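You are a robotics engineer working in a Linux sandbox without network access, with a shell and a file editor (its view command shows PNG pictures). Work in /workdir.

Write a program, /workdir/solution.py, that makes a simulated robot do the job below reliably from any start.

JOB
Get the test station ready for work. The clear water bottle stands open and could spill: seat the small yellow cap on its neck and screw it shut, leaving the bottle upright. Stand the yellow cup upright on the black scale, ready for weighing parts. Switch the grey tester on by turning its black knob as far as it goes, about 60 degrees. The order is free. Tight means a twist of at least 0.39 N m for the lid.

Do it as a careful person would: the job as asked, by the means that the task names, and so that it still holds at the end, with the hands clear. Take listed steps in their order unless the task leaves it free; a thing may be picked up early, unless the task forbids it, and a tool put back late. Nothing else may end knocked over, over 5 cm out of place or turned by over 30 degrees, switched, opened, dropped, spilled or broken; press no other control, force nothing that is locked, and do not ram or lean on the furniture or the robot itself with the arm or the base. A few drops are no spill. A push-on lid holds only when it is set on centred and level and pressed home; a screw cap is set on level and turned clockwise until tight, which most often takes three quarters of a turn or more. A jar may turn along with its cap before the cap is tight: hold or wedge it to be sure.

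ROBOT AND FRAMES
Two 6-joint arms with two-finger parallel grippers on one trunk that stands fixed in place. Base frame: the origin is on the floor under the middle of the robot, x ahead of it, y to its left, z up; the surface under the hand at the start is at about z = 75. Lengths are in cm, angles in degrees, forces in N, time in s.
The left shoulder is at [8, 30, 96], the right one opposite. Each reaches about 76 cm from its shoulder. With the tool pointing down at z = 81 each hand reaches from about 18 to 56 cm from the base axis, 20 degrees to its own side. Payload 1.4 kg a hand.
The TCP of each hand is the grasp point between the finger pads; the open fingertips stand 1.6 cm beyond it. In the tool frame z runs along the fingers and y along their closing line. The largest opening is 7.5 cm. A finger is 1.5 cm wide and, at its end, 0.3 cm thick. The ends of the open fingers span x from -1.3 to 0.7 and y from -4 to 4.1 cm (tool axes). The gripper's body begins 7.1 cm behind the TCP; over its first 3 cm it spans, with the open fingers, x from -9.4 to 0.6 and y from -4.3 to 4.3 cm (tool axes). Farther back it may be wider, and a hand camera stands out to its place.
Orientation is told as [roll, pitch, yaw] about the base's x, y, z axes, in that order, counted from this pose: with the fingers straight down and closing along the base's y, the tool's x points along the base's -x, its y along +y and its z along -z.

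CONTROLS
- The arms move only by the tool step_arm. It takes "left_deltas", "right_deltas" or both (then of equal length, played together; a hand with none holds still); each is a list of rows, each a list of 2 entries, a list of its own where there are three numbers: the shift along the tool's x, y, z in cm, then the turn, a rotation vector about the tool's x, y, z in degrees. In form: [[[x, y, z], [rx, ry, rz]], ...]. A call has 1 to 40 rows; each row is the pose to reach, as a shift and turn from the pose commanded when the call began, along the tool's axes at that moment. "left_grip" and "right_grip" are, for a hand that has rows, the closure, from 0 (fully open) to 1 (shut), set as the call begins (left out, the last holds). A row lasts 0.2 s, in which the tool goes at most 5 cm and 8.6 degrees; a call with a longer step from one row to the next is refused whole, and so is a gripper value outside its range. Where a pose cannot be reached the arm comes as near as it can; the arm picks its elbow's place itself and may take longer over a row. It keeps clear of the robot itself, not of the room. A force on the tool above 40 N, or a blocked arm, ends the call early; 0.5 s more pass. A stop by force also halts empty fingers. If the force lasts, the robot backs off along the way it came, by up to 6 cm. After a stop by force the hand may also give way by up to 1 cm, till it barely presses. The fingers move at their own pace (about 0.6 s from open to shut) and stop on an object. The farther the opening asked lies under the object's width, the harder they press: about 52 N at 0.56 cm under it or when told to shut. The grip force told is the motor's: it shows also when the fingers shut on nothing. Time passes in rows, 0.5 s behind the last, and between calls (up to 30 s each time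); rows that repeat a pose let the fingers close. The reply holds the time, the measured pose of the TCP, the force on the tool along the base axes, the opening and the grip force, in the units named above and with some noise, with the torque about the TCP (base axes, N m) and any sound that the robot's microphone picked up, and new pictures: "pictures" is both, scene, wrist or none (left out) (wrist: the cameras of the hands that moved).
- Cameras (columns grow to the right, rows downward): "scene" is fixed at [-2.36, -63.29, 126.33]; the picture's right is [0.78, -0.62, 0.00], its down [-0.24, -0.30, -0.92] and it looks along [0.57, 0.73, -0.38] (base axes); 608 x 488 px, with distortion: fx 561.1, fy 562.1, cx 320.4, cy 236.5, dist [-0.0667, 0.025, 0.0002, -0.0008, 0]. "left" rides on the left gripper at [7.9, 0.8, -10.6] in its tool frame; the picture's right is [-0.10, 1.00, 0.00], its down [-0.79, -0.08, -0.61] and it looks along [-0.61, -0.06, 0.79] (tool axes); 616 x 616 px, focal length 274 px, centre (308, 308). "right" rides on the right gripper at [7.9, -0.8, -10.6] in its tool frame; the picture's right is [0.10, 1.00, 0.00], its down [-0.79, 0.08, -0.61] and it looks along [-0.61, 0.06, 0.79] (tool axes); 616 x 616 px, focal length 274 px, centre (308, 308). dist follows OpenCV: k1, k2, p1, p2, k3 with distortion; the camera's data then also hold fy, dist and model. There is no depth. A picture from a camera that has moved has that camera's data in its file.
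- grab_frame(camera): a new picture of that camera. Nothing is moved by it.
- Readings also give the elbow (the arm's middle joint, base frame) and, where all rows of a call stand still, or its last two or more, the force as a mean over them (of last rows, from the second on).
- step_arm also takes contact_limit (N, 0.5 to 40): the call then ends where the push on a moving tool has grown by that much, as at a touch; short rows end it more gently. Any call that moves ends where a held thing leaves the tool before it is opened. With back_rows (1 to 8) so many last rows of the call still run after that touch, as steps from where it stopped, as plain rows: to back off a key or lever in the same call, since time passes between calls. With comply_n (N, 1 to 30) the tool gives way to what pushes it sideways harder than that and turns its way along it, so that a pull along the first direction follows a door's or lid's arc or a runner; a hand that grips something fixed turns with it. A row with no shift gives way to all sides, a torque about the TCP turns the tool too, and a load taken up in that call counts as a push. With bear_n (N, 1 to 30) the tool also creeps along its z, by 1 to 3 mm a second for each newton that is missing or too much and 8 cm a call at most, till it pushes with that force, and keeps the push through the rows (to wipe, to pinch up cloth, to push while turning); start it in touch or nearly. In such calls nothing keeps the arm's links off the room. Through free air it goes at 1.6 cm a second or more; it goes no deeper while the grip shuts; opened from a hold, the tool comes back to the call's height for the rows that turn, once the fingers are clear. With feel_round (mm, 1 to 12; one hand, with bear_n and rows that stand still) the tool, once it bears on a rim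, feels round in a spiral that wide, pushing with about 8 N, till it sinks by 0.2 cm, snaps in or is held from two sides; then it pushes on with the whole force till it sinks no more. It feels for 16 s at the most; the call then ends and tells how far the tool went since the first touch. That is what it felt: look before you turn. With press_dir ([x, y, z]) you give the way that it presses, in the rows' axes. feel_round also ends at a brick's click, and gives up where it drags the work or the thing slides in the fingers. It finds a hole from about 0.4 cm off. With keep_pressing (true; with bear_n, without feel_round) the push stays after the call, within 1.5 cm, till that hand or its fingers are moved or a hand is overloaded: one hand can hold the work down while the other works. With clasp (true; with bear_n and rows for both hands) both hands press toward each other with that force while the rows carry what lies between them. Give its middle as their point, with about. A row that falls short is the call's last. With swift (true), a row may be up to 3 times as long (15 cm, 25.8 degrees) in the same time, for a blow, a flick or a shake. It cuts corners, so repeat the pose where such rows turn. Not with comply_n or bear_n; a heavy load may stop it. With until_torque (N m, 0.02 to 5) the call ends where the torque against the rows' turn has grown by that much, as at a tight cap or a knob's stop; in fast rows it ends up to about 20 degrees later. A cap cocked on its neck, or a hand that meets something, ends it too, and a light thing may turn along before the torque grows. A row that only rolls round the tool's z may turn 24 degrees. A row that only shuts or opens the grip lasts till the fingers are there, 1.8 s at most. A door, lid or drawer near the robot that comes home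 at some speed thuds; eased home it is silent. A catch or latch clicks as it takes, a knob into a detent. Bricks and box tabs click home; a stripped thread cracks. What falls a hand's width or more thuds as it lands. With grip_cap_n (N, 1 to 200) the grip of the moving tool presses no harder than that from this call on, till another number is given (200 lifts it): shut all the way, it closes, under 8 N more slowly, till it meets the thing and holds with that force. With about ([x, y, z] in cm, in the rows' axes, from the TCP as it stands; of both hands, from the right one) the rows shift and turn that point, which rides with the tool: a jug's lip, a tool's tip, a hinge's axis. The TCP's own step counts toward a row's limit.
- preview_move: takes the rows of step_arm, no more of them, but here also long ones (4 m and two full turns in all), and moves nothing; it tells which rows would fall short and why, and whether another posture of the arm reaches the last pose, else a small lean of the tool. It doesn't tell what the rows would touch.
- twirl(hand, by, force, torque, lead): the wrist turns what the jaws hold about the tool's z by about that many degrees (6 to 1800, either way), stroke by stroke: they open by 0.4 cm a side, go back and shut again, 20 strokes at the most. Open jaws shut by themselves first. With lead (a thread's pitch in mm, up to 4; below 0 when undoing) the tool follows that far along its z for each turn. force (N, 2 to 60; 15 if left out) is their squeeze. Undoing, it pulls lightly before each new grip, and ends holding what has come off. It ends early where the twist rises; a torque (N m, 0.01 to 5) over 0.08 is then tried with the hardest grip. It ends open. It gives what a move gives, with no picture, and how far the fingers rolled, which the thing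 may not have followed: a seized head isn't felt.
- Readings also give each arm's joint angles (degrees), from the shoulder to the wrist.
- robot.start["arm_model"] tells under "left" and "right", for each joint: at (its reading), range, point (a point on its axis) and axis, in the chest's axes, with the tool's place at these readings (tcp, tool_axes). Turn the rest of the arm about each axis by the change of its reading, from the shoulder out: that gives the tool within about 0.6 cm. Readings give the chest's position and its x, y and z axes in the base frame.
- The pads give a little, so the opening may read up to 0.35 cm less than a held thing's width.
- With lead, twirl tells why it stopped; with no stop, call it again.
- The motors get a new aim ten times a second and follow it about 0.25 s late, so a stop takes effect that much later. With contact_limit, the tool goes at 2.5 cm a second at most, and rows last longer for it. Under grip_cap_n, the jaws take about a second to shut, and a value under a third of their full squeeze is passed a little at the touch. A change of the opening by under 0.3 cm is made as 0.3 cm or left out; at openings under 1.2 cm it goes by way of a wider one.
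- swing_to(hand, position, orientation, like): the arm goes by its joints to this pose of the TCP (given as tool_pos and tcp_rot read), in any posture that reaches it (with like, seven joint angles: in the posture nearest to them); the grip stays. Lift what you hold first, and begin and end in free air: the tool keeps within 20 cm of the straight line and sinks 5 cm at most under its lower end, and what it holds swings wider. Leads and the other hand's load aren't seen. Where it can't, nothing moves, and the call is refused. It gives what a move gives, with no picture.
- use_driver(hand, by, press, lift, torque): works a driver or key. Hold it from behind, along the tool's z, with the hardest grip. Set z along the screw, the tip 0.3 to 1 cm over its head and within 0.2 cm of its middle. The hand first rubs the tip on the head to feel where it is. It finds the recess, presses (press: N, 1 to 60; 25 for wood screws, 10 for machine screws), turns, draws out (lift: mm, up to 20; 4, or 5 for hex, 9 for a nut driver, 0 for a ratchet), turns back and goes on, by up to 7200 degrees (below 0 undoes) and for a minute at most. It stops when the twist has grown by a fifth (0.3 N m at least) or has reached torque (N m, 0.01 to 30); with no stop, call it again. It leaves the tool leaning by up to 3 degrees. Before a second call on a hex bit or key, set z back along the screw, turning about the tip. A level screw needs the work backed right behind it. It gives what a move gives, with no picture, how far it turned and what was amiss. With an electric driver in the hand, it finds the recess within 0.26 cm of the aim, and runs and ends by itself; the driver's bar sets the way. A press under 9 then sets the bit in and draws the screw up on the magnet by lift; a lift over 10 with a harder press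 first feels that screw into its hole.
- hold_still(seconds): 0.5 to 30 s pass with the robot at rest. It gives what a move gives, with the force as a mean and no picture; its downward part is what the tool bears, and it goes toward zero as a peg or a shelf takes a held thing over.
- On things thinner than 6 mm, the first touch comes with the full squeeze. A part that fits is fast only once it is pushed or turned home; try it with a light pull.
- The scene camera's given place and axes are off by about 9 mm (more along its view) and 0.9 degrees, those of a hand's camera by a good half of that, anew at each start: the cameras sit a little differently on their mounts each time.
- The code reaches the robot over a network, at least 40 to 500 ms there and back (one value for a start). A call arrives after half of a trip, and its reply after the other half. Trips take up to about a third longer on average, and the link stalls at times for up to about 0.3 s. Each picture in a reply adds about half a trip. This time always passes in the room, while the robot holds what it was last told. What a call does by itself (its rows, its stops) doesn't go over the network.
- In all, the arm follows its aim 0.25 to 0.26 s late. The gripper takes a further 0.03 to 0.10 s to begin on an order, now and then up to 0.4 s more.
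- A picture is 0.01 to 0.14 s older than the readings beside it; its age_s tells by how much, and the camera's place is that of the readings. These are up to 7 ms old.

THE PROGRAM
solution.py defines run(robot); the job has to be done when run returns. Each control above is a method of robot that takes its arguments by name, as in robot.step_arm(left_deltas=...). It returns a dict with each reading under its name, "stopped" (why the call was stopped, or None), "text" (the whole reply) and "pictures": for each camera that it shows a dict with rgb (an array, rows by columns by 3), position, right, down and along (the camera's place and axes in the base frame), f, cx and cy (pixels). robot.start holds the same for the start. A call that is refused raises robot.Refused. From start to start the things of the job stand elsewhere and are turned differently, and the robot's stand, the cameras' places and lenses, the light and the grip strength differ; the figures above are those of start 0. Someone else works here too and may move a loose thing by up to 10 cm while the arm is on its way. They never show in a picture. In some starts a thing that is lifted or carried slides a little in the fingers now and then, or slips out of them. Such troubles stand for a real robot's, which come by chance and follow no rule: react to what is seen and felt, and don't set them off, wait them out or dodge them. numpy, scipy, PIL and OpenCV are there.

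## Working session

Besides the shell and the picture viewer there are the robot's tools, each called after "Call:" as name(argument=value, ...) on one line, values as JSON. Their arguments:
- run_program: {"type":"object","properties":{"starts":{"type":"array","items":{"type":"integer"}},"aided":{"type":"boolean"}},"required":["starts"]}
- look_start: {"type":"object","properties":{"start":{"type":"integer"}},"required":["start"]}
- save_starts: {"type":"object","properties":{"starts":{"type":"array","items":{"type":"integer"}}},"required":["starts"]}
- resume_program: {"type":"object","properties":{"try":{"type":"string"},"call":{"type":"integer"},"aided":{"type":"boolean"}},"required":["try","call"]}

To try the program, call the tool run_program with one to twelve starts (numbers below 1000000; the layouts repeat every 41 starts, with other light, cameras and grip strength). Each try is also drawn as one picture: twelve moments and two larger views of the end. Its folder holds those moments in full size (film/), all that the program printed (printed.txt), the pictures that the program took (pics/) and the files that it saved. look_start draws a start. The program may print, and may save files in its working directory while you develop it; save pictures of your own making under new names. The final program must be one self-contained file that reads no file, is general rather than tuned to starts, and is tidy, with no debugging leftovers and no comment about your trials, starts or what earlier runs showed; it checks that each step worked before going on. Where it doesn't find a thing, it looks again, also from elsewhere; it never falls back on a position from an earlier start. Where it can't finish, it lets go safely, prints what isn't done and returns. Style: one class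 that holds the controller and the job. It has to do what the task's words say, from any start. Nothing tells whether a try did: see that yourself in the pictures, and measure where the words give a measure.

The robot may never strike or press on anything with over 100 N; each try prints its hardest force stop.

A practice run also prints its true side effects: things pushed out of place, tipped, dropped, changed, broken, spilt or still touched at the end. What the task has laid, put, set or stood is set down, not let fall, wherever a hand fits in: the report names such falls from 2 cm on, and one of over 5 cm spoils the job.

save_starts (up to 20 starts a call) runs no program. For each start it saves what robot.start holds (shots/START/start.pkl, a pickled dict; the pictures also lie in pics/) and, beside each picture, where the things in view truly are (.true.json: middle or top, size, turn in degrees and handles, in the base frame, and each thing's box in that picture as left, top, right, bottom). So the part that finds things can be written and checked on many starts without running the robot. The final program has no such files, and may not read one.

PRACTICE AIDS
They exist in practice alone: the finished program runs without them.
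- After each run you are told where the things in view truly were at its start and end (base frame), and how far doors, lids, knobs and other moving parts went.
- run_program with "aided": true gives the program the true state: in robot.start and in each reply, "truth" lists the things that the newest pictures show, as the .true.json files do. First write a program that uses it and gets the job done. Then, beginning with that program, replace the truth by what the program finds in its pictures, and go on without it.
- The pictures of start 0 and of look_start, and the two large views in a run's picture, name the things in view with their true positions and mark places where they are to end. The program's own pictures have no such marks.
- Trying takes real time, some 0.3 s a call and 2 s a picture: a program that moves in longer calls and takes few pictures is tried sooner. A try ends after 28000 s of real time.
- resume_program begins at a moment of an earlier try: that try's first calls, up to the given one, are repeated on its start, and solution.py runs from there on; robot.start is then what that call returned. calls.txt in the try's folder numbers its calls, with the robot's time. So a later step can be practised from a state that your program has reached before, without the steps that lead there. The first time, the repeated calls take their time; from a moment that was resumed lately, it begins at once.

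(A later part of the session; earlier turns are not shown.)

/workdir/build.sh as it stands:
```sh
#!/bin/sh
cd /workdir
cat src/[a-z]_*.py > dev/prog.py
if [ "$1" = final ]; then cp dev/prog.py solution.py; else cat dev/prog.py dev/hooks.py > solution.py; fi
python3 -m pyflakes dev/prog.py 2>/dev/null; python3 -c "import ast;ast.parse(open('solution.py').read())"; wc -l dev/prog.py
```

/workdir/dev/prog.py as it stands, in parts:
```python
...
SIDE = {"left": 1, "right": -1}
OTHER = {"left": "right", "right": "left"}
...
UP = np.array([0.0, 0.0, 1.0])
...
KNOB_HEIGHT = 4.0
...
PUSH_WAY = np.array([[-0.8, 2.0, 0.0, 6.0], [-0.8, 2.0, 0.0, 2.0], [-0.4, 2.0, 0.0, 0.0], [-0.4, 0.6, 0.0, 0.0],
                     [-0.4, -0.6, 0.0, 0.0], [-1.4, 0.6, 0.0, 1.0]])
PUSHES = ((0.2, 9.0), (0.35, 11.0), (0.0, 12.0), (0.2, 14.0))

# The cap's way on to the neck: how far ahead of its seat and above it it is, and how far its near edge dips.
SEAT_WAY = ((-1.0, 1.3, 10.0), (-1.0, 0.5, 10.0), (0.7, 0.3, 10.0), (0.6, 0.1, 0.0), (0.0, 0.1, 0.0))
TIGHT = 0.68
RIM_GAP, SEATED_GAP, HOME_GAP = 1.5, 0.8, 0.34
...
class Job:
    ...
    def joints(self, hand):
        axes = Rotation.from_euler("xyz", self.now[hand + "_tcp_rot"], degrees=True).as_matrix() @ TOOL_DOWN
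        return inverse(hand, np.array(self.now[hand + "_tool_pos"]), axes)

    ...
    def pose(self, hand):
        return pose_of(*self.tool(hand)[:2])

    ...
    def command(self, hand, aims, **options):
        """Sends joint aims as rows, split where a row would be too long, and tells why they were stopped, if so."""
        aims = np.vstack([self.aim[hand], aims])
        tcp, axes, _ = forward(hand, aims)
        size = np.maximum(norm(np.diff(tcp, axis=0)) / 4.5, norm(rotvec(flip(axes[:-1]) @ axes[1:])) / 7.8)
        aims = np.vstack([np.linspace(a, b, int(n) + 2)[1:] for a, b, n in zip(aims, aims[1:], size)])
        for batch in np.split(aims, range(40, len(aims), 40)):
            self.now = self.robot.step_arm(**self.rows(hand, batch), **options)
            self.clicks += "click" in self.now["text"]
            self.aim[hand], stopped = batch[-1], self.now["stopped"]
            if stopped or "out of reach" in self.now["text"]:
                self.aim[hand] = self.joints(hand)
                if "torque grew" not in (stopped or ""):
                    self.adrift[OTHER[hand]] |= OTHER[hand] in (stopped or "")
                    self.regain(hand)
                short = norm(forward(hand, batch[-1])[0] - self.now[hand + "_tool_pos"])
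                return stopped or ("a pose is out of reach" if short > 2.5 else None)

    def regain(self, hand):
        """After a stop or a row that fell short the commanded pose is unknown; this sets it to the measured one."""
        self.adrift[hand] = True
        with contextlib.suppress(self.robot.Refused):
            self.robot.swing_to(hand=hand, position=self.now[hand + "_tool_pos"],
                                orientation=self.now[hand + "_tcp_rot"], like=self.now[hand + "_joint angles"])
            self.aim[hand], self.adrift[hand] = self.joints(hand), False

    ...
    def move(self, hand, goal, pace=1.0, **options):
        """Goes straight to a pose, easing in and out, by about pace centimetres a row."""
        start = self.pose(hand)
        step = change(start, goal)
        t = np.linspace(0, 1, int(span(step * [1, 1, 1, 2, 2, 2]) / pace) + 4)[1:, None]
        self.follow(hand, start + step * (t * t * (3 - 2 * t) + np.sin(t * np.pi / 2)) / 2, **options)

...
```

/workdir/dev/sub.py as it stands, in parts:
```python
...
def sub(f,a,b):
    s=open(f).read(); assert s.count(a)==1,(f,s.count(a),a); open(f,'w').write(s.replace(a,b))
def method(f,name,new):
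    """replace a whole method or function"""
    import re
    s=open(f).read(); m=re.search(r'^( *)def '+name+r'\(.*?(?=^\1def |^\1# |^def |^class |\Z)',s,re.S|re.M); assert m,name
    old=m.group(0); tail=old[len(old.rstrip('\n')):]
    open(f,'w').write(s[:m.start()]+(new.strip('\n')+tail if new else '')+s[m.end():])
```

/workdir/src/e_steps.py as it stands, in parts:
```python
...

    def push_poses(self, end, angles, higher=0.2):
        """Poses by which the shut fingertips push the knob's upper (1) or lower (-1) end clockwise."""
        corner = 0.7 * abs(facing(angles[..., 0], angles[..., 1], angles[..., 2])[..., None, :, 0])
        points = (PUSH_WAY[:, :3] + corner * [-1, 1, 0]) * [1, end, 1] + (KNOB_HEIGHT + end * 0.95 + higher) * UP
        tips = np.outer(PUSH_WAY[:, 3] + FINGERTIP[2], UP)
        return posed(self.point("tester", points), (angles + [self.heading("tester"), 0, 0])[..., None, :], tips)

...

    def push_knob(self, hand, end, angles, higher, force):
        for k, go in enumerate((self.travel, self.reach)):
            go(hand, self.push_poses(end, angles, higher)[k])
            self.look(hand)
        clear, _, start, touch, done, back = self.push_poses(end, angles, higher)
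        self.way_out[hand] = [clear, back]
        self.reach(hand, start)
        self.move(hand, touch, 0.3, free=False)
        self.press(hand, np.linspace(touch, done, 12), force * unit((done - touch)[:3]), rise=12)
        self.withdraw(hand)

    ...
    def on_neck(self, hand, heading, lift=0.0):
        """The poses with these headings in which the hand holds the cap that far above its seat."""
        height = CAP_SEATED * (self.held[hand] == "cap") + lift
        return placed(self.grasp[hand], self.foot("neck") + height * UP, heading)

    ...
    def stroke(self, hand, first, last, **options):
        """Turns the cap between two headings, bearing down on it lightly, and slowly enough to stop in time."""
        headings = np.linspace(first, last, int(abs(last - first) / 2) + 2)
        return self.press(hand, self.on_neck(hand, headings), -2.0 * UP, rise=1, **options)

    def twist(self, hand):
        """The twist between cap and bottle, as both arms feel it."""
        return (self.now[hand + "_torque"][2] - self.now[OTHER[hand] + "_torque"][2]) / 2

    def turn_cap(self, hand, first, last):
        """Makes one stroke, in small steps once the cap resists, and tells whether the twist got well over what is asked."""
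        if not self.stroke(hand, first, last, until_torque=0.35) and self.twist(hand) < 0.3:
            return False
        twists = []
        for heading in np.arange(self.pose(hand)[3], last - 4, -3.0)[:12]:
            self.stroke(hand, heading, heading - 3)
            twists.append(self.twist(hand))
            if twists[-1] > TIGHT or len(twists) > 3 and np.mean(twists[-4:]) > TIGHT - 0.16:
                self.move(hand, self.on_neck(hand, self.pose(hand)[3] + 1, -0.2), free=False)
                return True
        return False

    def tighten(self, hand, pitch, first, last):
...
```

```bash
cd /workdir; cat src/b_see.py; cat dev/sum.sh dev/twist.py dev/brief.sh dev/sub.py
```

```text
# The left hand camera's nominal mount and the open gripper's edges that it sees (tool frame).
# The right hand is the mirror image of the left.
FOCAL, CENTRE, PIXELS = 274.5, 307.5, 616
LENS_PLACE = np.array([8.0, 0.8, -10.63])
LENS_AXES = Rotation.from_matrix(
    [[-0.097, -0.787, -0.609], [0.995, -0.077, -0.060], [0.0, -0.612, 0.791]]).as_matrix()
GRIPPER_EDGES = np.array([
    [-0.35, -3.65, 1.42, -6.08, -4.03, -4.69], [0.72, -4.0, 1.31, 0.69, -4.48, -1.13],
    [0.71, -4.51, -1.3, 0.72, -6.2, -5.36], [0.7, -6.24, -5.47, 0.7, -6.26, -6.15],
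    [0.11, -6.21, -6.26, -4.86, -6.2, -6.25], [-0.58, 3.73, 1.25, -4.69, 3.98, -3.28],
    [0.69, 4.11, 1.24, 0.71, 4.53, -1.15], [0.75, 4.59, -1.47, 0.72, 6.02, -4.88],
    [0.57, 6.2, -5.2, 0.58, 6.22, -6.92], [0.74, 6.3, -6.95, -3.32, 6.34, -6.92],
    [0.8, 0.95, -6.46, 0.79, 2.75, -6.45], [-0.07, 0.19, -6.46, 0.46, 0.27, -7.34],
    [0.07, -2.19, -7.11, 0.03, 0.39, -7.1], [-3.16, -3.66, -8.63, -9.25, -3.74, -8.59],
    [-1.79, 3.72, -8.63, -8.06, 3.72, -8.63], [0.61, -4.24, 1.7, 0.77, -3.88, 1.37],
    [0.3, 4.2, 2.16, 0.62, 4.05, 1.58]]).reshape(-1, 2, 3)

# Sizes of the things, from the middle of their foot. The tester's origin lies under its knob
# and the scale's under its middle; their x points away from the user.
CAP_RADIUS, CAP_HEIGHT = 1.55, 1.35
CUP_FOOT, CUP_RIM, CUP_HEIGHT = 2.88, 3.69, 10.1
BOTTLE_RADIUS, BOTTLE_HEIGHT = 3.25, 21.3
RING_RADIUS, RING_FOOT, RING_TOP = 1.53, 19.95, 20.3
SCALE_HEIGHT, PAN_MIDDLE = 1.8, np.array([1.9, 0.0, 1.8])
KNOB_HEIGHT = 4.0
YELLOW, BRIGHT, DARK, ANY = range(4)


def lathe(*profile):
    """Points of a body of revolution, from pairs of radius and height."""
    turn = np.linspace(0, 2 * np.pi, 72, endpoint=False)
    return np.vstack([np.c_[r * np.cos(turn), r * np.sin(turn), np.full(72, z)] for r, z in profile])


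def block(xs, ys, zs):
    return np.array(list(itertools.product(xs, ys, zs)), float)


def part(points, contrast, count, least, keep="all", halo=0.0):
    """A convex piece whose outline shows by a contrast at the least share of so many points.

    keep tells which stretch of the outline counts, halo by how many pixels blur widens it.
    """
    return {"points": points, "contrast": contrast, "count": count, "least": least, "keep": keep, "halo": halo}


RING = lathe((RING_RADIUS, RING_FOOT), (RING_RADIUS, RING_TOP))
SHAPES = {
    "tester": [part(block((-6.7, -2.29), (-1.88, 3.72), (0.89,)), YELLOW, 20, 0.75),
               part(block((-6.7, -2.29), (4.69, 10.32), (0.89,)), YELLOW, 20, 0.75),
               part(block((0.12,), (-3.4, 11.82), (0.97, 7.3)), BRIGHT, 32, 0.65, "front"),
               part(lathe((1.16, 0.0))[:, ::-1] + [-0.03, 0.0, KNOB_HEIGHT], DARK, 12, 0.0, "front")],
    "scale": [part(block((-9.8, -7.4), (-3.0, 3.0), (1.9,)), BRIGHT, 24, 0.8, halo=0.35),
              part(np.vstack([lathe((2.0, 1.72)) + corner for corner in block((-8.92, 8.92), (-6.45, 6.45), (0.0,))]),
                   ANY, 40, 0.6, halo=0.35)],
    "cup": [part(lathe((2.63, 0.0), (CUP_FOOT, 0.25), (CUP_RIM, CUP_HEIGHT)), YELLOW, 60, 0.82, halo=0.25)],
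    "bottle": [part(RING, YELLOW, 48, 0.8, "collar", halo=1.0),
               part(lathe((BOTTLE_RADIUS, 6.9), (BOTTLE_RADIUS, 11.3)), ANY, 64, 0.55, "sides", halo=0.2),
               part(lathe((BOTTLE_RADIUS, 6.78)), ANY, 24, 0.4, "near")],
    "neck": [part(RING, YELLOW, 64, 0.75, "collar", halo=0.5)],
    "cap": [part(lathe((CAP_RADIUS, 0.0), (CAP_RADIUS, 1.23), (1.45, CAP_HEIGHT)), YELLOW, 40, 0.9)],
}


def project(view, points):
    local = (points - view["place"]) @ view["axes"]
    return CENTRE + FOCAL * local[..., :2] / np.maximum(local[..., 2:], 0.5)


def cast(view, pixels, height):
    """Where the rays through these pixels meet a level plane (far off if they never do)."""
    rays = np.concatenate([(pixels - CENTRE) / FOCAL, np.ones(pixels.shape[:-1] + (1,))], -1) @ view["axes"].T
    reach = (height - view["place"][2]) / np.where(rays[..., 2:] == 0, 1e-9, rays[..., 2:])
    return view["place"] + rays * np.where(reach > 0, reach, 1e4)


def sample(image, pixels, order=1):
    return map_coordinates(image, [pixels[..., 1], pixels[..., 0]], order=order, mode="nearest")


def in_sight(view, pixels):
    inside = np.all((pixels > 3) & (pixels < PIXELS - 4), -1)
    return inside & (sample(view["hidden"], pixels, 0) == 0)


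def peak_offsets(response, offsets):
    """The strength and the sub-pixel place of the highest peak in each row."""
    top = response.max(1, keepdims=True)
    near = abs(offsets - offsets[response.argmax(1)][:, None]) < 2
    weight = np.maximum(response - 0.7 * top, 0) * near
    return top[:, 0], weight @ offsets / (weight.sum(1) + 1e-9)


def fit_mount(hand, images):
    """The place and axes of a hand's camera in its tool frame, from the gripper's own edges."""
    tensor = 0.0
    for image in images:
        level = cv2.GaussianBlur(np.log(np.float32(image[:, ::SIDE[hand]]) + 12), (0, 0), 0.8)
        gx, gy = cv2.Sobel(level, -1, 1, 0) / 8, cv2.Sobel(level, -1, 0, 1) / 8
        terms = np.dstack([(gx * gx).sum(2), (gx * gy).sum(2), (gy * gy).sum(2)])
        size = np.sqrt(terms[..., :1] + terms[..., 2:] + 1e-9)
        tensor = tensor + terms / (size * (0.06 + size)) / len(images)

    def strength(field, pixels, normal, order):
        xx, xy, yy = (sample(field[..., k], pixels, order) for k in range(3))
        return xx * normal[..., 0] ** 2 + 2 * xy * normal[..., 0] * normal[..., 1] + yy * normal[..., 1] ** 2

    counts = [8] * 15 + [2, 2]
    edges = np.repeat(GRIPPER_EDGES, counts, 0)
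    along = np.concatenate([(np.arange(n) + 0.5) / n for n in counts])[:, None]
    points = edges[:, 0] + along * (edges[:, 1] - edges[:, 0])
    view = {"place": LENS_PLACE, "axes": LENS_AXES}
    normal = unit(project(view, edges[:, 1]) - project(view, edges[:, 0]))[:, ::-1] * [1, -1]
    shifts = block(*[np.arange(-1.95, 2, 0.15)] * 3)
    shifts = shifts[norm(shifts) < 2.2]
    score = strength(cv2.GaussianBlur(tensor, (0, 0), 2.5), project(view, points - shifts[:, None]), normal, 0)
    error = np.r_[0.0, 0.0, 0.0, shifts[score.mean(1).argmax()]]

    def seen(e):
        return project({"place": LENS_PLACE + e[3:], "axes": rotation(e[:3]) @ LENS_AXES}, points)

    for width in (7, 5, 3, 2, 2):
        offsets = np.arange(-width, width + 0.1, 0.25)
        pixels = seen(error)
        top, gap = peak_offsets(
            strength(tensor, pixels[:, None] + offsets[:, None] * normal[:, None], normal[:, None], 1), offsets)
        slope = np.stack([((seen(error + step) - pixels) * normal).sum(1) for step in np.eye(6) * 1e-3], 1) * 1e3
        change = np.zeros(6)
        for _ in range(5):
            weight = (top > 0.2) / (1 + ((gap - slope @ change) * 5 / width) ** 2)
            change = np.linalg.solve(slope.T * weight @ slope + np.eye(6), slope.T * weight @ gap - error)
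        error += change
    mirror = np.array([1.0, SIDE[hand], 1.0])
    axes = mirror[:, None] * (rotation(error[:3]) @ LENS_AXES) * [SIDE[hand], 1.0, 1.0]
    return mirror * (LENS_PLACE + error[3:]), axes


def gripper_mask(mount, gap):
    """The pixels that the hand's own fingers and body hide."""
    finger = np.array([[0.8, -0.1, 1.7], [-0.8, -0.1, 1.7], [0.8, 0.5, 1.7], [0.8, 1.0, -1.2], [0.8, 2.7, -5.3],
                       [0.8, 2.7, -7.0], [0.8, -0.1, -7.0], [-9.4, -0.1, -6.0], [-9.4, 2.7, -7.0]])
    bodies = [(finger + [0, gap / 2, 0]) * [1, side, 1] for side in (-1, 1)]
    bodies.append(block((0.9, -9.4), (-4.4, 4.4), (-6.3, -12.5)))
    mask = np.zeros((PIXELS, PIXELS), np.uint8)
    for body in bodies:
        pixels = project({"place": mount[0], "axes": mount[1]}, body)
        cv2.fillConvexPoly(mask, cv2.convexHull(np.int32(pixels)), 1)
    return cv2.dilate(mask, np.ones((5, 5)))


def picture_layers(rgb):
    """The colours and the layers in which the things stand out."""
    colour = cv2.GaussianBlur(np.float32(rgb), (0, 0), 0.7)
    grey = colour.mean(2)
    yellow = colour[..., :2].min(2) - colour[..., 2]
    return {"colour": colour, "grey": grey, "yellowness": yellow / (grey + 15),
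            "layers": (yellow - 0.1 * colour[..., 2], grey + colour[..., 0] - colour[..., 2], -grey)}


def outline(view, parts, foot, axes):
    """Points along the outlines of a thing's parts, with their outward normals and part numbers."""
    found = []
    toward = view["place"] - foot
    for index, piece in enumerate(parts):
        points = foot + piece["points"] @ axes.T
        if ((points - view["place"]) @ view["axes"][:, 2]).min() < 2:
            continue
        if piece["keep"] == "front" and unit(toward) @ axes[:, 0] > -0.3:
            continue
        if piece["keep"] == "collar" and unit(view["place"] - points.mean(0)) @ axes[:, 2] < -0.15:
            continue
        corners = points[cv2.convexHull(np.float32(project(view, points)), returnPoints=False)[:, 0]]
        corners = np.vstack([corners, corners[:1]])
        sides = np.diff(project(view, corners), axis=0)
        run = np.r_[0, np.cumsum(norm(sides))]
        at = (np.arange(piece["count"]) + 0.5) * run[-1] / piece["count"]
        k = np.clip(np.searchsorted(run, at) - 1, 0, len(sides) - 1)
        chord = corners[k + 1] - corners[k]
        spots = corners[k] + ((at - run[k]) / (norm(sides)[k] + 1e-9))[:, None] * chord
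        keep = np.ones(len(spots), bool)
        if piece["keep"] in ("near", "collar"):
            keep = ((spots - foot) @ axes)[:, :2] @ unit((toward @ axes)[:2]) > -0.2
        elif piece["keep"] == "sides":
            keep = abs(unit(chord) @ axes[:, 2]) > 0.9
        found.append((spots[keep], unit(sides[k])[keep, ::-1] * [1, -1], np.full(keep.sum(), index)))
    if not found:
        return np.zeros((0, 3)), np.zeros((0, 2)), np.zeros(0, int)
    return tuple(np.concatenate(column) for column in zip(*found))


def contrast(view, kinds, inner, outer, order):
    """How well each pair of pixels shows the kind of edge that is looked for there."""
    out = np.zeros(inner.shape[:-1])
    for kind in set(kinds):
        rows = kinds == kind
        layers = view["layers"][kind:kind + 1] or [view["colour"][..., k] for k in range(3)]
        steps = np.stack([sample(one, inner[rows], order) - sample(one, outer[rows], order) for one in layers], -1)
        out[rows] = steps[..., 0] if kind != ANY else 0.6 * norm(steps) + 2 * abs(steps[..., 1] - steps[..., 0])
    return out


def pixel_slope(view, points, normal):
    """How far each point's image moves along its normal for a shift of the point."""
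    local = (points - view["place"]) @ view["axes"]
    slope = np.c_[normal, -(normal * local[:, :2]).sum(1) / local[:, 2]] * FOCAL / local[:, 2:]
    return slope @ view["axes"].T


def fit_shape(view, parts, foot, axes, spread=1.2, give=(3.0, 3.0, 6.0), pinned=False):
    """Moves a thing's outline onto the picture's edges; give is how readily it turns about x, y, z.

    A pinned thing shifts only up and down the picture.
    """
    points, normal, index = outline(view, parts, foot, axes)
    if in_sight(view, project(view, points)).sum() < 10:
        return None
    contrasts, halos = (np.array([piece[key] for piece in parts]) for key in ("contrast", "halo"))
    ray = points.mean(0) - view["place"]
    across = unit(np.cross(ray, view["axes"][:, 1]))
    grid = np.linspace(-spread, spread, 11)
    ways = np.array([np.cross(unit(ray), across), across, unit(ray)])
    shifts = (block(grid, (0,), (0,)) if pinned else block(grid, grid, grid[1::2] * 2)) @ ways
    pixels = project(view, points[:, None] + shifts)
    reach = np.clip(0.12 * spread * FOCAL / norm(ray), 1.5, 4.0) * normal[:, None]
    score = np.clip(contrast(view, contrasts[index], pixels - reach, pixels + reach, 0), 0, 40)
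    score = np.where(in_sight(view, pixels), score, 10).mean(0) - 0.3 * norm(shifts) / spread
    foot, first_axes = foot + shifts[score.argmax()], axes
    stiffness = np.diag(np.r_[1 / np.radians(give), 0.5, 0.5, 0.5] ** 2) * 0.25
    stiffness[3:, 3:] += 1e4 * pinned * ways[1:].T @ ways[1:]
    for width in (5.0, 4.0, 3.0, 2.0, 2.0):
        points, normal, index = outline(view, parts, foot, axes)
        pixels = project(view, points)
        shown = in_sight(view, pixels)
        if shown.sum() < 10:
            return None
        offsets = np.arange(-width, width + 0.1, 0.25)
        line = pixels[:, None] + offsets[:, None] * normal[:, None]
        top, gap = peak_offsets(
            contrast(view, contrasts[index], line - normal[:, None], line + normal[:, None], 1), offsets)
        sharp = shown & (top > 5 + 0.08 * sample(view["grey"], pixels)) & (abs(gap) < width - 0.4)
        gap, middle = gap - halos[index], points.mean(0)
        slope = pixel_slope(view, points, normal)
        slope = np.c_[np.cross(points - middle, slope), slope]
        turned, change = np.r_[np.radians(rotvec(axes @ first_axes.T)), 0, 0, 0], np.zeros(6)
        for _ in range(5):
            weight = sharp / (1 + ((gap - slope @ change) * 3.5 / width) ** 2)
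            change = np.linalg.solve(slope.T * weight @ slope + stiffness, slope.T * weight @ gap - stiffness @ turned)
        turn = rotation(np.degrees(change[:3]))
        foot, axes = middle + turn @ (foot - middle) + change[3:], turn @ axes
    good = sharp & (abs(gap - slope @ change) < 0.7 + 8.0 / norm(ray))
    tally = [np.bincount(index[rows], minlength=len(parts)) for rows in (good, shown, slice(None))]
    points = middle + (points - middle) @ turn.T + change[3:]
    if good.sum() < 5:
        return None
    return {"foot": foot, "axes": axes, "support": tally[0] / np.maximum(tally[1], 1),
            "shown": tally[1] / np.maximum(tally[2], 1), "range": norm(ray),
            "points": ((points - foot) @ axes)[good], "pixels": (pixels + gap[:, None] * normal)[good],
            "normal": normal[good], "part": index[good]}


def blobs(view, mask, least=12):
    """The outer contours of a mask's patches, away from the gripper."""
    contours = cv2.findContours(np.uint8(mask & (view["hidden"] == 0)), cv2.RETR_EXTERNAL, cv2.CHAIN_APPROX_NONE)[0]
    return [np.float64(cv2.convexHull(c)[:, 0]) for c in contours if len(c) >= least]


def area(polygon):
    return cv2.contourArea(cv2.convexHull(np.float32(polygon)))


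def round_guesses(view, name):
    """Feet at which the cap, the cup or the bottle's ring would make one of the yellow patches."""
    body = SHAPES[name][0]["points"]
    for patch in blobs(view, view["yellowness"] > 0.3):
        foot = cast(view, (patch.min(0) + patch.max(0)) / 2, TABLE + body[:, 2].mean()) * [1, 1, 0] + TABLE * UP
        if norm(foot - view["place"]) < 75:
            ratio = area(patch) / (area(project(view, foot + body)) + 1)
            if (0.12 if name == "bottle" else 0.45) < ratio < 1.8:
                yield foot, 0.0


def flat_guesses(view, mask, points):
    """Feet and headings at which a level rectangle of a thing would make one of the mask's patches."""
    width, length = np.ptp(points[:, :2], axis=0)
    for patch in blobs(view, mask, 24):
        flat = cast(view, patch, TABLE + points[0, 2])[:, :2]
        middle, size, angle = cv2.minAreaRect(np.float32(flat))
        sized = 0.7 < max(size) / length < 1.4 and 0.6 < min(size) / width < 1.5
        if sized and area(flat) > 0.7 * np.prod(size) and norm(middle - view["place"][:2]) < 70:
            outward = bearing(np.array(middle))
            heading = outward + (angle + 90 * (size[0] > size[1]) - outward + 90) % 180 - 90
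            yield np.r_[middle, TABLE] - about(2, heading) @ points.mean(0) * [1, 1, 0], heading


def guesses(view, name):
    """Rough feet and headings at which the picture may show this thing."""
    if name == "tester":
        pads = [piece["points"] for piece in SHAPES[name][:2]]
        yellow = np.uint8(view["yellowness"] > 0.25)
        yield from flat_guesses(view, cv2.morphologyEx(yellow, cv2.MORPH_CLOSE, np.ones((9, 9))) > 0, np.vstack(pads))
        for pad in pads:
            yield from flat_guesses(view, yellow > 0, pad)
    elif name == "scale":
        around = cv2.medianBlur(np.uint8(view["grey"]), 61)
        lit = cv2.morphologyEx(np.uint8(view["grey"] > 1.45 * around + 12), cv2.MORPH_CLOSE, np.ones((3, 3)))
        yield from flat_guesses(view, lit > 0, SHAPES[name][0]["points"])
    elif name != "neck":
        yield from round_guesses(view, name)


def trust(name, fit):
    """2 where the edges show a thing beyond doubt, 1 where they only bear out what was expected, else 0."""
    if fit is None:
        return 0
    shown, least = fit["shown"], np.array([piece["least"] for piece in SHAPES[name]])
    spare = np.where(shown < 0.3, 1.0, fit["support"] - least).min()
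    partly = shown[0] > 0.55 or shown[1] > 0.85 if name == "bottle" else shown.max() > (0.2 if name == "cup" else 0.4)
    return 2 if shown[:2].min() > 0.55 and spare >= 0 else int(partly and spare >= -0.1)


def cap_gap(view, foot):
    """The clear stretch of neck between the bottle's ring and the cap above it; infinite if either doesn't show."""
    step = 0.04
    front = about(2, np.arange(-14.0, 15, 7)) @ unit((view["place"] - foot) * [1, 1, 0]) * CAP_RADIUS
    pixels = project(view, foot + front[:, None] + np.outer(np.arange(19.0, 24.0, step), UP))
    yellow = np.median(sample(view["yellowness"], pixels), 0)
    ring, clear, cap = (np.convolve(yellow, np.ones(n) / n, "valid") for n in (10, 3, 28))
    rings, caps = np.triu_indices(len(cap), 12)
    best = (ring[rings] + cap[caps] - 0.5 * clear[caps - 3] + 0.5 * yellow[caps + 1]).argmax()
    shown = min(ring[rings[best]], np.median(yellow[caps[best]:][:28])) > 0.25
    return (caps[best] - rings[best] - 10) * step if shown else np.inf
#!/bin/sh
# sum.sh RUNPREFIX : one line per try
for d in runs/$1_start*; do echo "$(basename $d) $(grep -c '== push_knob' $d/log.txt)push gaps $(grep neck_gap $d/log.txt | awk '{printf "%.2f ",$4}') turns $(grep -c turn_cap $d/log.txt) nograsp $(grep -c 'grasp None' $d/log.txt) reach $(grep -c 'TEXT.*reach' $d/log.txt) veto $(grep -c 'allowed.*False' $d/log.txt) $(grep '!!\|EVENT' $d/log.txt | cut -c1-110 | head -6 | tr '\n' ';') $(tail -1 $d/log.txt)"; done
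import sys,glob,pickle,re,numpy as np
for d in sorted(sum((glob.glob(f'/workdir/runs/{a}*') for a in sys.argv[1:]),[])):
    log=pickle.load(open(d+'/log.pkl','rb'));txt=open(d+'/log.txt').read()
    ends=[int(m) for m in re.findall(r'^(\d+) +turn_cap',txt,re.M)]
    if not ends: continue
    grips=[int(m) for m in re.findall(r'^(\d+) \d+s grip . 0.0',txt,re.M)]
    end=ends[-1];beg=max(g for g in grips if g<end)
    L=[l for l in log if beg<=l['n']<=end];h=L[0]['hand'];o='left' if h=='right' else 'right'
    by=lambda l:[t['yaw'] for t in l['now'].get('truth') or [] if t['name']=='water bottle']
    ys=[y for l in log for y in by(l)]
    print(d[-9:],'bottle',round((ys[-1]-ys[0]+180)%360-180) if ys else '', 'grip',round(L[1]['now'][h+'_gripper_force']),round(L[1]['now'][o+'_gripper_force']),'|',' '.join(f"{l['now'][h+'_torque'][2]*100:.0f}/{-l['now'][o+'_torque'][2]*100:.0f}" for l in L[1:]))
#!/bin/sh
# brief.sh run from to : compact log
awk -v a=$2 -v b=$3 '{if ($1+0>0) n=$1+0} n>=a && n<=b' runs/$1/log.txt | grep -v "head pan\|  route\| look .* |$" | sed 's/ |.*//; s/miss \(\[[^]]*\]\) \[[^]]*\]/\1/; s/  */ /g' | cut -c1-${4:-170}
E,C,D,B,A=['/workdir/src/'+x for x in('e_steps.py','c_job.py','d_move.py','b_see.py','a_geom.py')]
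def sub(f,a,b):
    s=open(f).read(); assert s.count(a)==1,(f,s.count(a),a); open(f,'w').write(s.replace(a,b))
def method(f,name,new):
    """replace a whole method or function"""
    import re
    s=open(f).read(); m=re.search(r'^( *)def '+name+r'\(.*?(?=^\1def |^\1# |^def |^class |\Z)',s,re.S|re.M); assert m,name
    old=m.group(0); tail=old[len(old.rstrip('\n')):]
    open(f,'w').write(s[:m.start()]+(new.strip('\n')+tail if new else '')+s[m.end():])
```

```bash
cd /workdir; ls runs | tail -32 | tr '\n' ' '; d=$(ls -d runs/*start4124 | tail -1); grep -n "torque grew" $d/log.txt | cut -c1-220; tail -32 $d/log.txt | cut -c1-200; python3 dev/twist.py 039 040
```

```text
036_start280 037_start280 038_start257 038_start275 038_start280 038_start4101 038_start4103 038_start4105 039_start4102 039_start4104 039_start4106 039_start4107 039_start4109 039_start4110 039_start4112 039_start4113 039_start4115 039_start4117 039_start4118 039_start4119 040_start4120 040_start4121 040_start4122 040_start4123 040_start4124 040_start4125 040_start4126 040_start4127 040_start4128 040_start4130 040_start4131 040_start4132 212:  TEXT 138 ['stopped in row 29 (right hand): the torque grew by the amount asked; the commanded pose is now the measured one']
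213:138 307s go r [40.3 -28.5 96.3 16.1 42.  -3.2] miss [-0.12 0.61 0.78] [19.8 1.2 -3. ] F [-3 0 0] Tz 0.04 -0.05 gap 3.02 stopped in row 29 (right hand): the torque grew by the amount asked; the commanded pose is now t
135 295s go r [41.2 -29.8 96.2 61.4 41.9  0.1] miss [0.05 -0.03 -0.06] [-0.1 -0.4 0.1] F [-3 2 -2] Tz -0.07 -0.05 gap 4.55 
136 296s grip r 2.6 -> 3.06 56.0
137 297s grip r 0.0 -> 3.06 55.6
  TEXT 138 ['stopped in row 29 (right hand): the torque grew by the amount asked; the commanded pose is now the measured one']
138 307s go r [40.3 -28.5 96.3 16.1 42.  -3.2] miss [-0.12 0.61 0.78] [19.8 1.2 -3. ] F [-3 0 0] Tz 0.04 -0.05 gap 3.02 stopped in row 29 (right hand): the torque grew by the amount asked; the command
139 309s go r [40.4 -28.8 96.2 16.4 41.8 -1. ] miss [0.02 0.45 0.68] [2.9 0.9 -1.6] F [-1 -1 4] Tz 0.79 -0.62 gap 3.02 
140 310s go r [40.5 -28.9 96.2 18.9 42.  0.5] miss [-0.32 0.45 0.16] [1.5 -0.3 0.5] F [-6 3 0] Tz 0.07 -0.15 gap 3.02 
140  turn_cap 0.0s True 
EVENT cap moved [41.4 -29.  96. ] -> [40.7 -28.5 96. ] tilt 1 calls 134 141
141  neck_gap 0.1s 0.24 
== let_go right
142 312s grip r 4.5 -> 4.54 0.1
143 314s go r [40.9 -29.4 99.9 17.7 41.9  0.8] miss [0.14 -0.18 -0.06] [-0.2 -0.1 0.4] F [-1 1 -2] Tz -0.04 -0.06 gap 4.54 
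== let_go left
144 315s grip l 7.5 -> 7.51 0.0
145 318s go l [37.2 -22.2 86.8 -65.3 86.3 -0.6] miss [0.03 -0.07 0.17] [-2.9 0.2 -0.4] F [2 -3 -3] Tz 0.01 -0.02 gap 7.51 
146  look r neck[-0.  -0.28] | neck:1.0:6 neck:1.0:37
   true cap [40.5, -28.5, 96.0] -103.0 0 
== search cup
146  route 0.6s 1 
147 328s go l [33.3 38.4 103.7 10.1 24.8 -1.7] miss [3.33 0.37 -0.26] [-4.9 -0.2 -1.7] F [-4 -1 -5] Tz 0.06 0.02 gap 7.51 
147  route 0.6s 2 
148 330s go r [41.1 -29.4 104.  17.7 42.  0.9] miss [0.19 0.04 -0.04] [0. 0. 0.] F [-1 -1 -1] Tz 0.05 0.08 gap 4.54 
149 335s go r [31.8 -50. 104. -44.2 14.9 -1.2] miss [-0.18 -0.03 -0.04] [-2.2 -0.1 -1.2] F [0 0 0] Tz 0.07 0.05 gap 4.54 
150  look r scale[-0.25 -0.21] tester[-0.  -0.35] cup[-0.31 -0.27] | tester:0.6:1 tester:0.6:3 scale:0.8:3 scale:0.8:6 cup:1.0:2 cup:1.0:3
   true cap [40.5, -28.5, 96.0] -103.0 0 
== weigh_cup
150  route 0.1s 1 
151 337s go l [33.  38.6 103.5 11.4 24.  -1.5] miss [2.97 0.58 -0.48] [-3.6 -1. -1.5] F [4 1 4] Tz -0.03 0.03 gap 7.51 
151  route 0.0s 1 
152 340s go r [30. -38. 103.9 -15.3 24.7  0.4] miss [-0.04 0.02 -0.06] [-0.3 -0.3 0.4] F [3 -2 3] Tz -0.01 -0.04 gap 4.54 
cpu 20 calls 152
start4102 bottle -8 grip 46 41 | 79/76 79/73 50/54
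start4104 bottle 1 grip 48 39 | 93/78 100/84 36/39
start4106 bottle -12 grip 51 40 | 79/71 86/69 28/27
start4107 bottle -11 grip 58 35 | 8/2 88/69 23/27
start4109 bottle -21 grip 54 35 | 112/107 107/103 45/57
start4110 bottle -6 grip 55 34 | 116/103 104/91 35/47
start4112 bottle -18 grip 49 37 | 103/95 88/75 48/63
start4113 bottle -6 grip 53 38 | 100/95 90/85 29/40
start4115 bottle -14 grip 53 34 | 88/85 100/75 41/50
start4117 bottle -4 grip 47 40 | 96/85 104/100 66/71
start4118 bottle -1 grip 54 34 | 118/113 127/112 46/57
start4119 bottle -1 grip 52 36 | 110/104 124/111 33/46
start4120 bottle 0 grip 48 39 | 103/76 98/77 28/39
start4121 bottle -1 grip 53 38 | 121/109 137/110 51/62
start4122 bottle 1 grip 47 38 | 87/72 78/63 22/40
start4123 bottle -2 grip 48 41 | 129/107 135/110 44/51
start4124 bottle -20 grip 54 34 | 4/5 79/62 7/15
start4125 bottle -1 grip 54 33 | 106/103 131/110 57/70
start4126 bottle 0 grip 51 39 | 136/119 129/117 61/69
start4127 bottle -10 grip 52 33 | 113/99 120/92 30/41
start4128 bottle -7 grip 52 34 | 98/78 92/77 30/49
start4130 bottle -2 grip 56 34 | 80/79 84/78 20/36
start4131 bottle -13 grip 51 33 | 5/1 75/51 104/85 13/26
start4132 bottle -13 grip 58 35 | 152/122 141/112 48/60
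```

```bash
cd /workdir; awk '/== switch_on/,/== weigh_cup/' runs/040_start4127/log.txt | grep -v "route" | sed 's/ |.*//' | cut -c1-190 | head -50; grep -h knob_angle runs/0{38,39,40}*/log.txt | awk '{printf "%s/%s ", $4,$5}'; cat runs/040_start4127/printed.txt; ls runs/040_start4127
```

```text
== switch_on
 plan no arm reaches the knob 8.9 
    right -1 [37. 65. 75.]
25 61s grip r 0.0 -> 0.05 0.0
26 68s go r [65.1 -6.9 81. -8. 64.5 74.5] miss [-0.12 0.03 -0.46] [-0. -0.5 -0.5] F [-4 -2 2] Tz 0.04 -0.01 gap 0.05 
27  look r scale[0.19 0.15] tester[0.2 0.25]
27  knob_angle 0.1s -3.0 0.0
== push_knob right -1 [37. 65. 75.] 0.2
28 71s go r [65.3 -6.8 81.3 -7.7 64.8 74.9] miss [-0.13 -0.01 -0.16] [0.1 -0.2 -0.1] F [-4 -2 2] Tz 0.03 0.04 gap 0.05 
29  look r scale[0.18 0.13] tester[0.24 0.25]
30 74s go r [69. -7.2 79.6 -7.9 65. 75. ] miss [-0.02 0.06 -0.16] [-0.2 0.  0. ] F [-7 -3 2] Tz -0.07 0.04 gap 0.05 
31 75s go r [69.2 -7.3 79.9 -8.2 65.2 74.9] miss [0.14 -0.01 0.14] [-0.1 -0. -0.1] F [0 0 -1] Tz 0.08 0.0 gap 0.05 
32 76s go r [69.1 -7.2 79.8 -8.4 65.1 74.5] miss [-0.  0.05 0.06] [0. 0.2 0. ] F [1 1 0] Tz -0.01 0.0 gap 0.05 
33  look r tester[0.25 0.25]
34 80s go r [71. -7.8 78.7 -7.8 65. 74.9] miss [-0.11 0.01 -0.21] [-0.1 0. -0.1] F [-12 -5  4] Tz -0.07 0.03 gap 0.05 
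35 81s go r [71.2 -7.7 79. -7.5 65.4 75.3] miss [0.07 0.1 0.15] [0.2 0. 0.2] F [-6 -3 3] Tz -0.04 -0.01 gap 0.05 
36 82s go r [71.2 -7.9 78.7 -7.9 65.2 74.8] miss [0.06 -0.12 -0.16] [-0.1 -0. -0.3] F [-1 0 0] Tz 0.02 0.05 gap 0.05 
37 83s go r [71.1 -7.7 78.7 -7.9 65.1 74.8] miss [-0.05 0.11 -0.18] [0.3 -0.3 0. ] F [0 0 -1] Tz 0.07 0.07 gap 0.05 
38 85s go r [72.2 -6.9 78.9 -8. 64.7 74.8] miss [0.1 -0.11 0.01] [-0.2 -0.3 -0.2] F [-6 -3 2] Tz 0.03 0.02 gap 0.05 
39 88s go r [73. -6. 79.4 -9.4 65.7 74.3] miss [0.19 -3.42 -2.49] [-6.3 -2.5 -3.8] F [10 1 -3] Tz -0.05 -0.01 gap 0.05 
40 90s go r [70.6 -6.1 80.5 -7.7 67. 76.2] miss [0.08 -0.13 1.18] [0. 2. 1.2] F [-2 -3 -2] Tz -0.01 0.01 gap 0.05 
41 92s go r [65.6 -6.7 81.8 -7.6 65.6 75.3] miss [0.17 0.09 0.29] [0.1 0.6 0.3] F [4 2 -2] Tz 0.07 0.03 gap 0.05 
42  look r tester[0.26 0.24]
42  knob_angle 0.1s 2.0 1.0
== push_knob right -1 [37. 65. 75.] 0.35
43  look r scale[0.18 0.11] tester[0.29 0.24]
44 97s go r [69.1 -7.4 79.6 -7.5 64.7 74.9] miss [-0.04 -0.04 -0.32] [0. -0.3 -0.1] F [-6 -2 3] Tz -0.05 0.0 gap 0.05 
45 98s go r [69.3 -7.2 80.1 -8.1 65.6 75. ] miss [0.14 0.14 0.26] [-0.2 0.4 -0. ] F [0 0 -1] Tz 0.03 0.0 gap 0.05 
46 99s go r [69.1 -7.3 79.8 -8.4 64.8 74.2] miss [-0.06 0.02 -0. ] [-0. -0.1 -0.3] F [2 1 -1] Tz 0.01 0.0 gap 0.05 
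47  look r tester[0.3 0.25]
48 102s go r [71.2 -7.7 79.1 -7.5 65.1 75.2] miss [0.01 0.12 0.02] [0.1 0.1 0.2] F [-7 -1 3] Tz -0.06 0.01 gap 0.05 
49 104s go r [72.1 -6.9 78.7 -7.8 64.6 75. ] miss [-0.08 -0.06 -0.34] [-0.2 -0.4 -0. ] F [-12 -5  4] Tz 0.07 -0.01 gap 0.05 
50 107s go r [72.8 -5.1 79. -7.8 65. 74.2] miss [0.04 -3.3 -3.68] [-5.8 -3.9 -4.5] F [15 3 -6] Tz 0.07 0.04 gap 0.05 
51 109s go r [71.1 -5.3 82.4 -5.9 68.3 77.6] miss [0.49 0.75 2.9 ] [1.7 3.3 2.6] F [-5 -2 1] Tz 0.1 -0.02 gap 0.04 
52 112s go r [65.1 -7. 81.1 -7.7 64.4 75. ] miss [-0.37 -0.21 -0.51] [-0.1 -0.6 -0. ] F [-1 -1 -2] Tz 0.09 0.02 gap 0.05 
53 113s go r [65.3 -6.8 81.3 -7.6 64.7 74.7] miss [-0.18 0.01 -0.13] [0. -0.3 -0.3] F [-4 -2 2] Tz -0.01 0.01 gap 0.05 
54  look r scale[0.19 0.09] tester[0.32 0.24]
54  knob_angle 0.0s 40.0 42.9
== push_knob right -1 [37. 65. 75.] 0.0
55  look r scale[0.18 0.08] tester[0.33 0.24]
56 117s go r [69.1 -7.3 79.3 -7.9 65.1 74.9] miss [-0.01 -0.01 -0.23] [-0.2 0.1 -0.1] F [-6 -2 2] Tz -0.06 -0.01 gap 0.05 
57 118s go r [69.3 -7.3 79.8 -8.1 65.8 75.1] miss [0.17 -0.03 0.25] [0. 0.4 0.2] F [1 1 -1] Tz -0.03 0.02 gap 0.05 
58 120s go r [69.2 -7.1 79.6 -8.1 65.5 74.7] miss [0.  0.18 0.1 ] [0.2 0.2 0. ] F [-2 -2 -1] Tz -0.01 -0.01 gap 0.05 
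59 121s go r [69.3 -7.3 79.6 -8.5 65. 74.5] miss [0.08 -0.07 0.06] [-0.2 -0.2 -0.1] F [1 0 -1] Tz 0.04 0.01 gap 0.05 
60  look r tester[0.32 0.22]
61 124s go r [71.2 -7.7 78.6 -7.8 65.1 74.8] miss [0.01 0.09 -0.15] [-0.1 0.1 -0.2] F [-14 -5  4] Tz -0.06 -0.01 gap 0.05 
62 125s go r [71.2 -7.9 78.6 -8.1 65.3 74.9] miss [-0.1 -0.06 -0.09] [0.2 -0.  0.2] F [4 1 -3] Tz 0.05 0.01 gap 0.05 
63 127s go r [72.2 -7. 78.5 -8.1 64.9 74.8] miss [0.  -0.14 -0.22] [-0.3 -0.1 -0.2] F [-5 -2 3] Tz 0.02 0.01 gap 0.05 
  TEXT 64 ['heard: click']
64 130s go r [72.3 -1.7 79.9 -1.9 66.8 78. ] miss [-0.47 -0.32 -2.8 ] [-0.3 -2.5 -1. ] F [8 3 -3] Tz -0.01 0.0 gap 0.05 heard: click
-6.0/0.0 56.0/60.0 1.0/0.0 61.0/60.0 0.0/0.0 60.0/59.2 -9.0/0.0 50.0/60.0 -3.0/0.0 59.0/60.0 -6.0/0.0 59.0/60.0 -6.0/0.0 58.0/60.0 -8.0/0.0 56.0/60.0 -1.0/0.0 58.0/60.0 -1.0/0.0 58.0/60.0 -3.0/0.0 59.0/60.0 1.0/0.0 60.0/60.0 -7.0/0.0 55.0/60.0 -3.0/0.0 58.0/60.0 0.0/0.0 61.0/60.0 -3.0/0.0 58.0/60.0 -9.0/0.0 55.0/60.0 -7.0/0.0 55.0/60.0 -6.0/0.0 59.0/60.0 2.0/0.0 59.0/60.0 -3.0/0.0 60.0/59.6 -4.0/0.0 56.0/60.0 1.0/0.0 61.0/60.0 1.0/0.0 62.0/60.0 -2.0/0.0 60.0/60.0 -3.0/0.0 2.0/1.0 40.0/42.9 60.0/60.0 -7.0/0.0 56.0/60.0 -3.0/0.0 60.0/60.0 2.0/0.0 59.0/60.0 1.0/0.0 59.0/60.0 Trouble: the cup has been moved.
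The test station is ready.
calls.txt
film
film.png
log.pkl
log.txt
pics
printed.txt
solution.py
```

```bash
cd /workdir; cat > /tmp/e1.py <<'EOF'
exec(open('/workdir/dev/sub.py').read())
sub(C,"""                     [-0.4, -0.6, 0.0, 0.0], [-1.4, 0.6, 0.0, 1.0]])
PUSHES = ((0.2, 9.0), (0.35, 11.0), (0.0, 12.0), (0.2, 14.0))
""","""                     [-0.4, -0.6, 0.0, 0.0], [-1.4, 0.6, 0.0, 1.0]])

# Push after push: how much farther from the tester's face and how much higher that way runs, and the force.
PUSHES = ((0.05, 0.2, 9.0), (0.25, 0.0, 11.0), (0.1, 0.35, 12.0), (0.4, 0.1, 12.0), (0.0, 0.0, 14.0), (0.2, 0.2, 14.0))
""")
sub(E,"def push_poses(self, end, angles, higher=0.2):","def push_poses(self, end, angles, farther=0.0, higher=0.2):")
sub(E,"* [1, end, 1] + (KNOB_HEIGHT + end * 0.95 + higher) * UP","* [1, end, 1] + [-farther, 0, KNOB_HEIGHT + end * 0.95 + higher]")
sub(E,"def push_knob(self, hand, end, angles, higher, force):","def push_knob(self, hand, end, angles, farther, higher, force):")
sub(E,"go(hand, self.push_poses(end, angles, higher)[k])","go(hand, self.push_poses(end, angles, farther, higher)[k])")
sub(E,"done, back = self.push_poses(end, angles, higher)","done, back = self.push_poses(end, angles, farther, higher)")
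method(E,'turn_cap','''
    def turn_cap(self, hand, first, last):
        """Makes one stroke, step by step, and tells whether the twist got well over what is asked."""
        headings, twists = np.linspace(first, last, int((first - last) / 8) + 2), [0.0]
        for before, after in zip(headings, headings[1:]):
            self.stroke(hand, before, after)
            twists.append(self.twist(hand))
            # A twist that is high but rises no more means that the fingers slip.
            if twists[-1] > TIGHT or min(twists[-3:]) > TIGHT - 0.14:
                self.move(hand, self.on_neck(hand, self.pose(hand)[3] + 1, -0.2), free=False)
                return True
        return False
''')
sub(C,"TIGHT = 0.68","TIGHT = 0.66")
sub(E,'''"""Turns the cap between two headings, bearing down on it lightly, and slowly enough to stop in time."""
        headings = np.linspace(first, last, int(abs(last - first) / 2) + 2)''','''"""Turns the cap between two headings, bearing down on it lightly."""
        headings = np.linspace(first, last, int(abs(last - first) / 3) + 2)''')
sub(D,'''                self.aim[hand] = self.joints(hand)
                if "torque grew" not in (stopped or ""):
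                    self.adrift[OTHER[hand]] |= OTHER[hand] in (stopped or "")
                    self.regain(hand)
''','''                for moved in SIDE if stopped else (hand,):
                    self.aim[moved], self.adrift[moved] = self.joints(moved), True
                if "torque grew" not in (stopped or ""):
                    self.regain(hand)
''')
sub(D,'''        self.adrift[hand] = True
        with contextlib''','''        with contextlib''')
EOF
python3 /tmp/e1.py; ./build.sh; grep -h "TEXT" runs/03[6-9]*/log.txt runs/040*/log.txt | sed 's/TEXT [0-9]*//; s/[0-9.]\+/N/g' | sort | uniq -c | sort -rn | cut -c1-260
```

```text
1486 dev/prog.py
     37    ['heard: click']
     30    ["left hand out of reach, approached as far as the arm can: row N (row N: the arm would meet the robot's body; short by N cm and N degrees)"]
      5    ["left hand out of reach, approached as far as the arm can: row N (row N: the arm can't take that pose from this posture; short by N cm and N degrees)"]
      2    ['stopped in row N (left hand): the torque grew by the amount asked; the commanded pose is now the measured one']
      1    ['stopped in row N (right hand): the torque grew by the amount asked; the commanded pose is now the measured one']
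      1    ['stopped in row N (right hand): the force on the tool passed its limit at N N (the readings are from after the stop); the commanded pose is now the measured one']
      1    ['heard: thud', 'stopped in row N (left hand): the held thing left the tool; the commanded pose is now the measured one']
      1    ['heard: click', 'stopped in row N (left hand): the force on the tool passed its limit at N N (the readings are from after the stop); the commanded pose is now the measured one']
```

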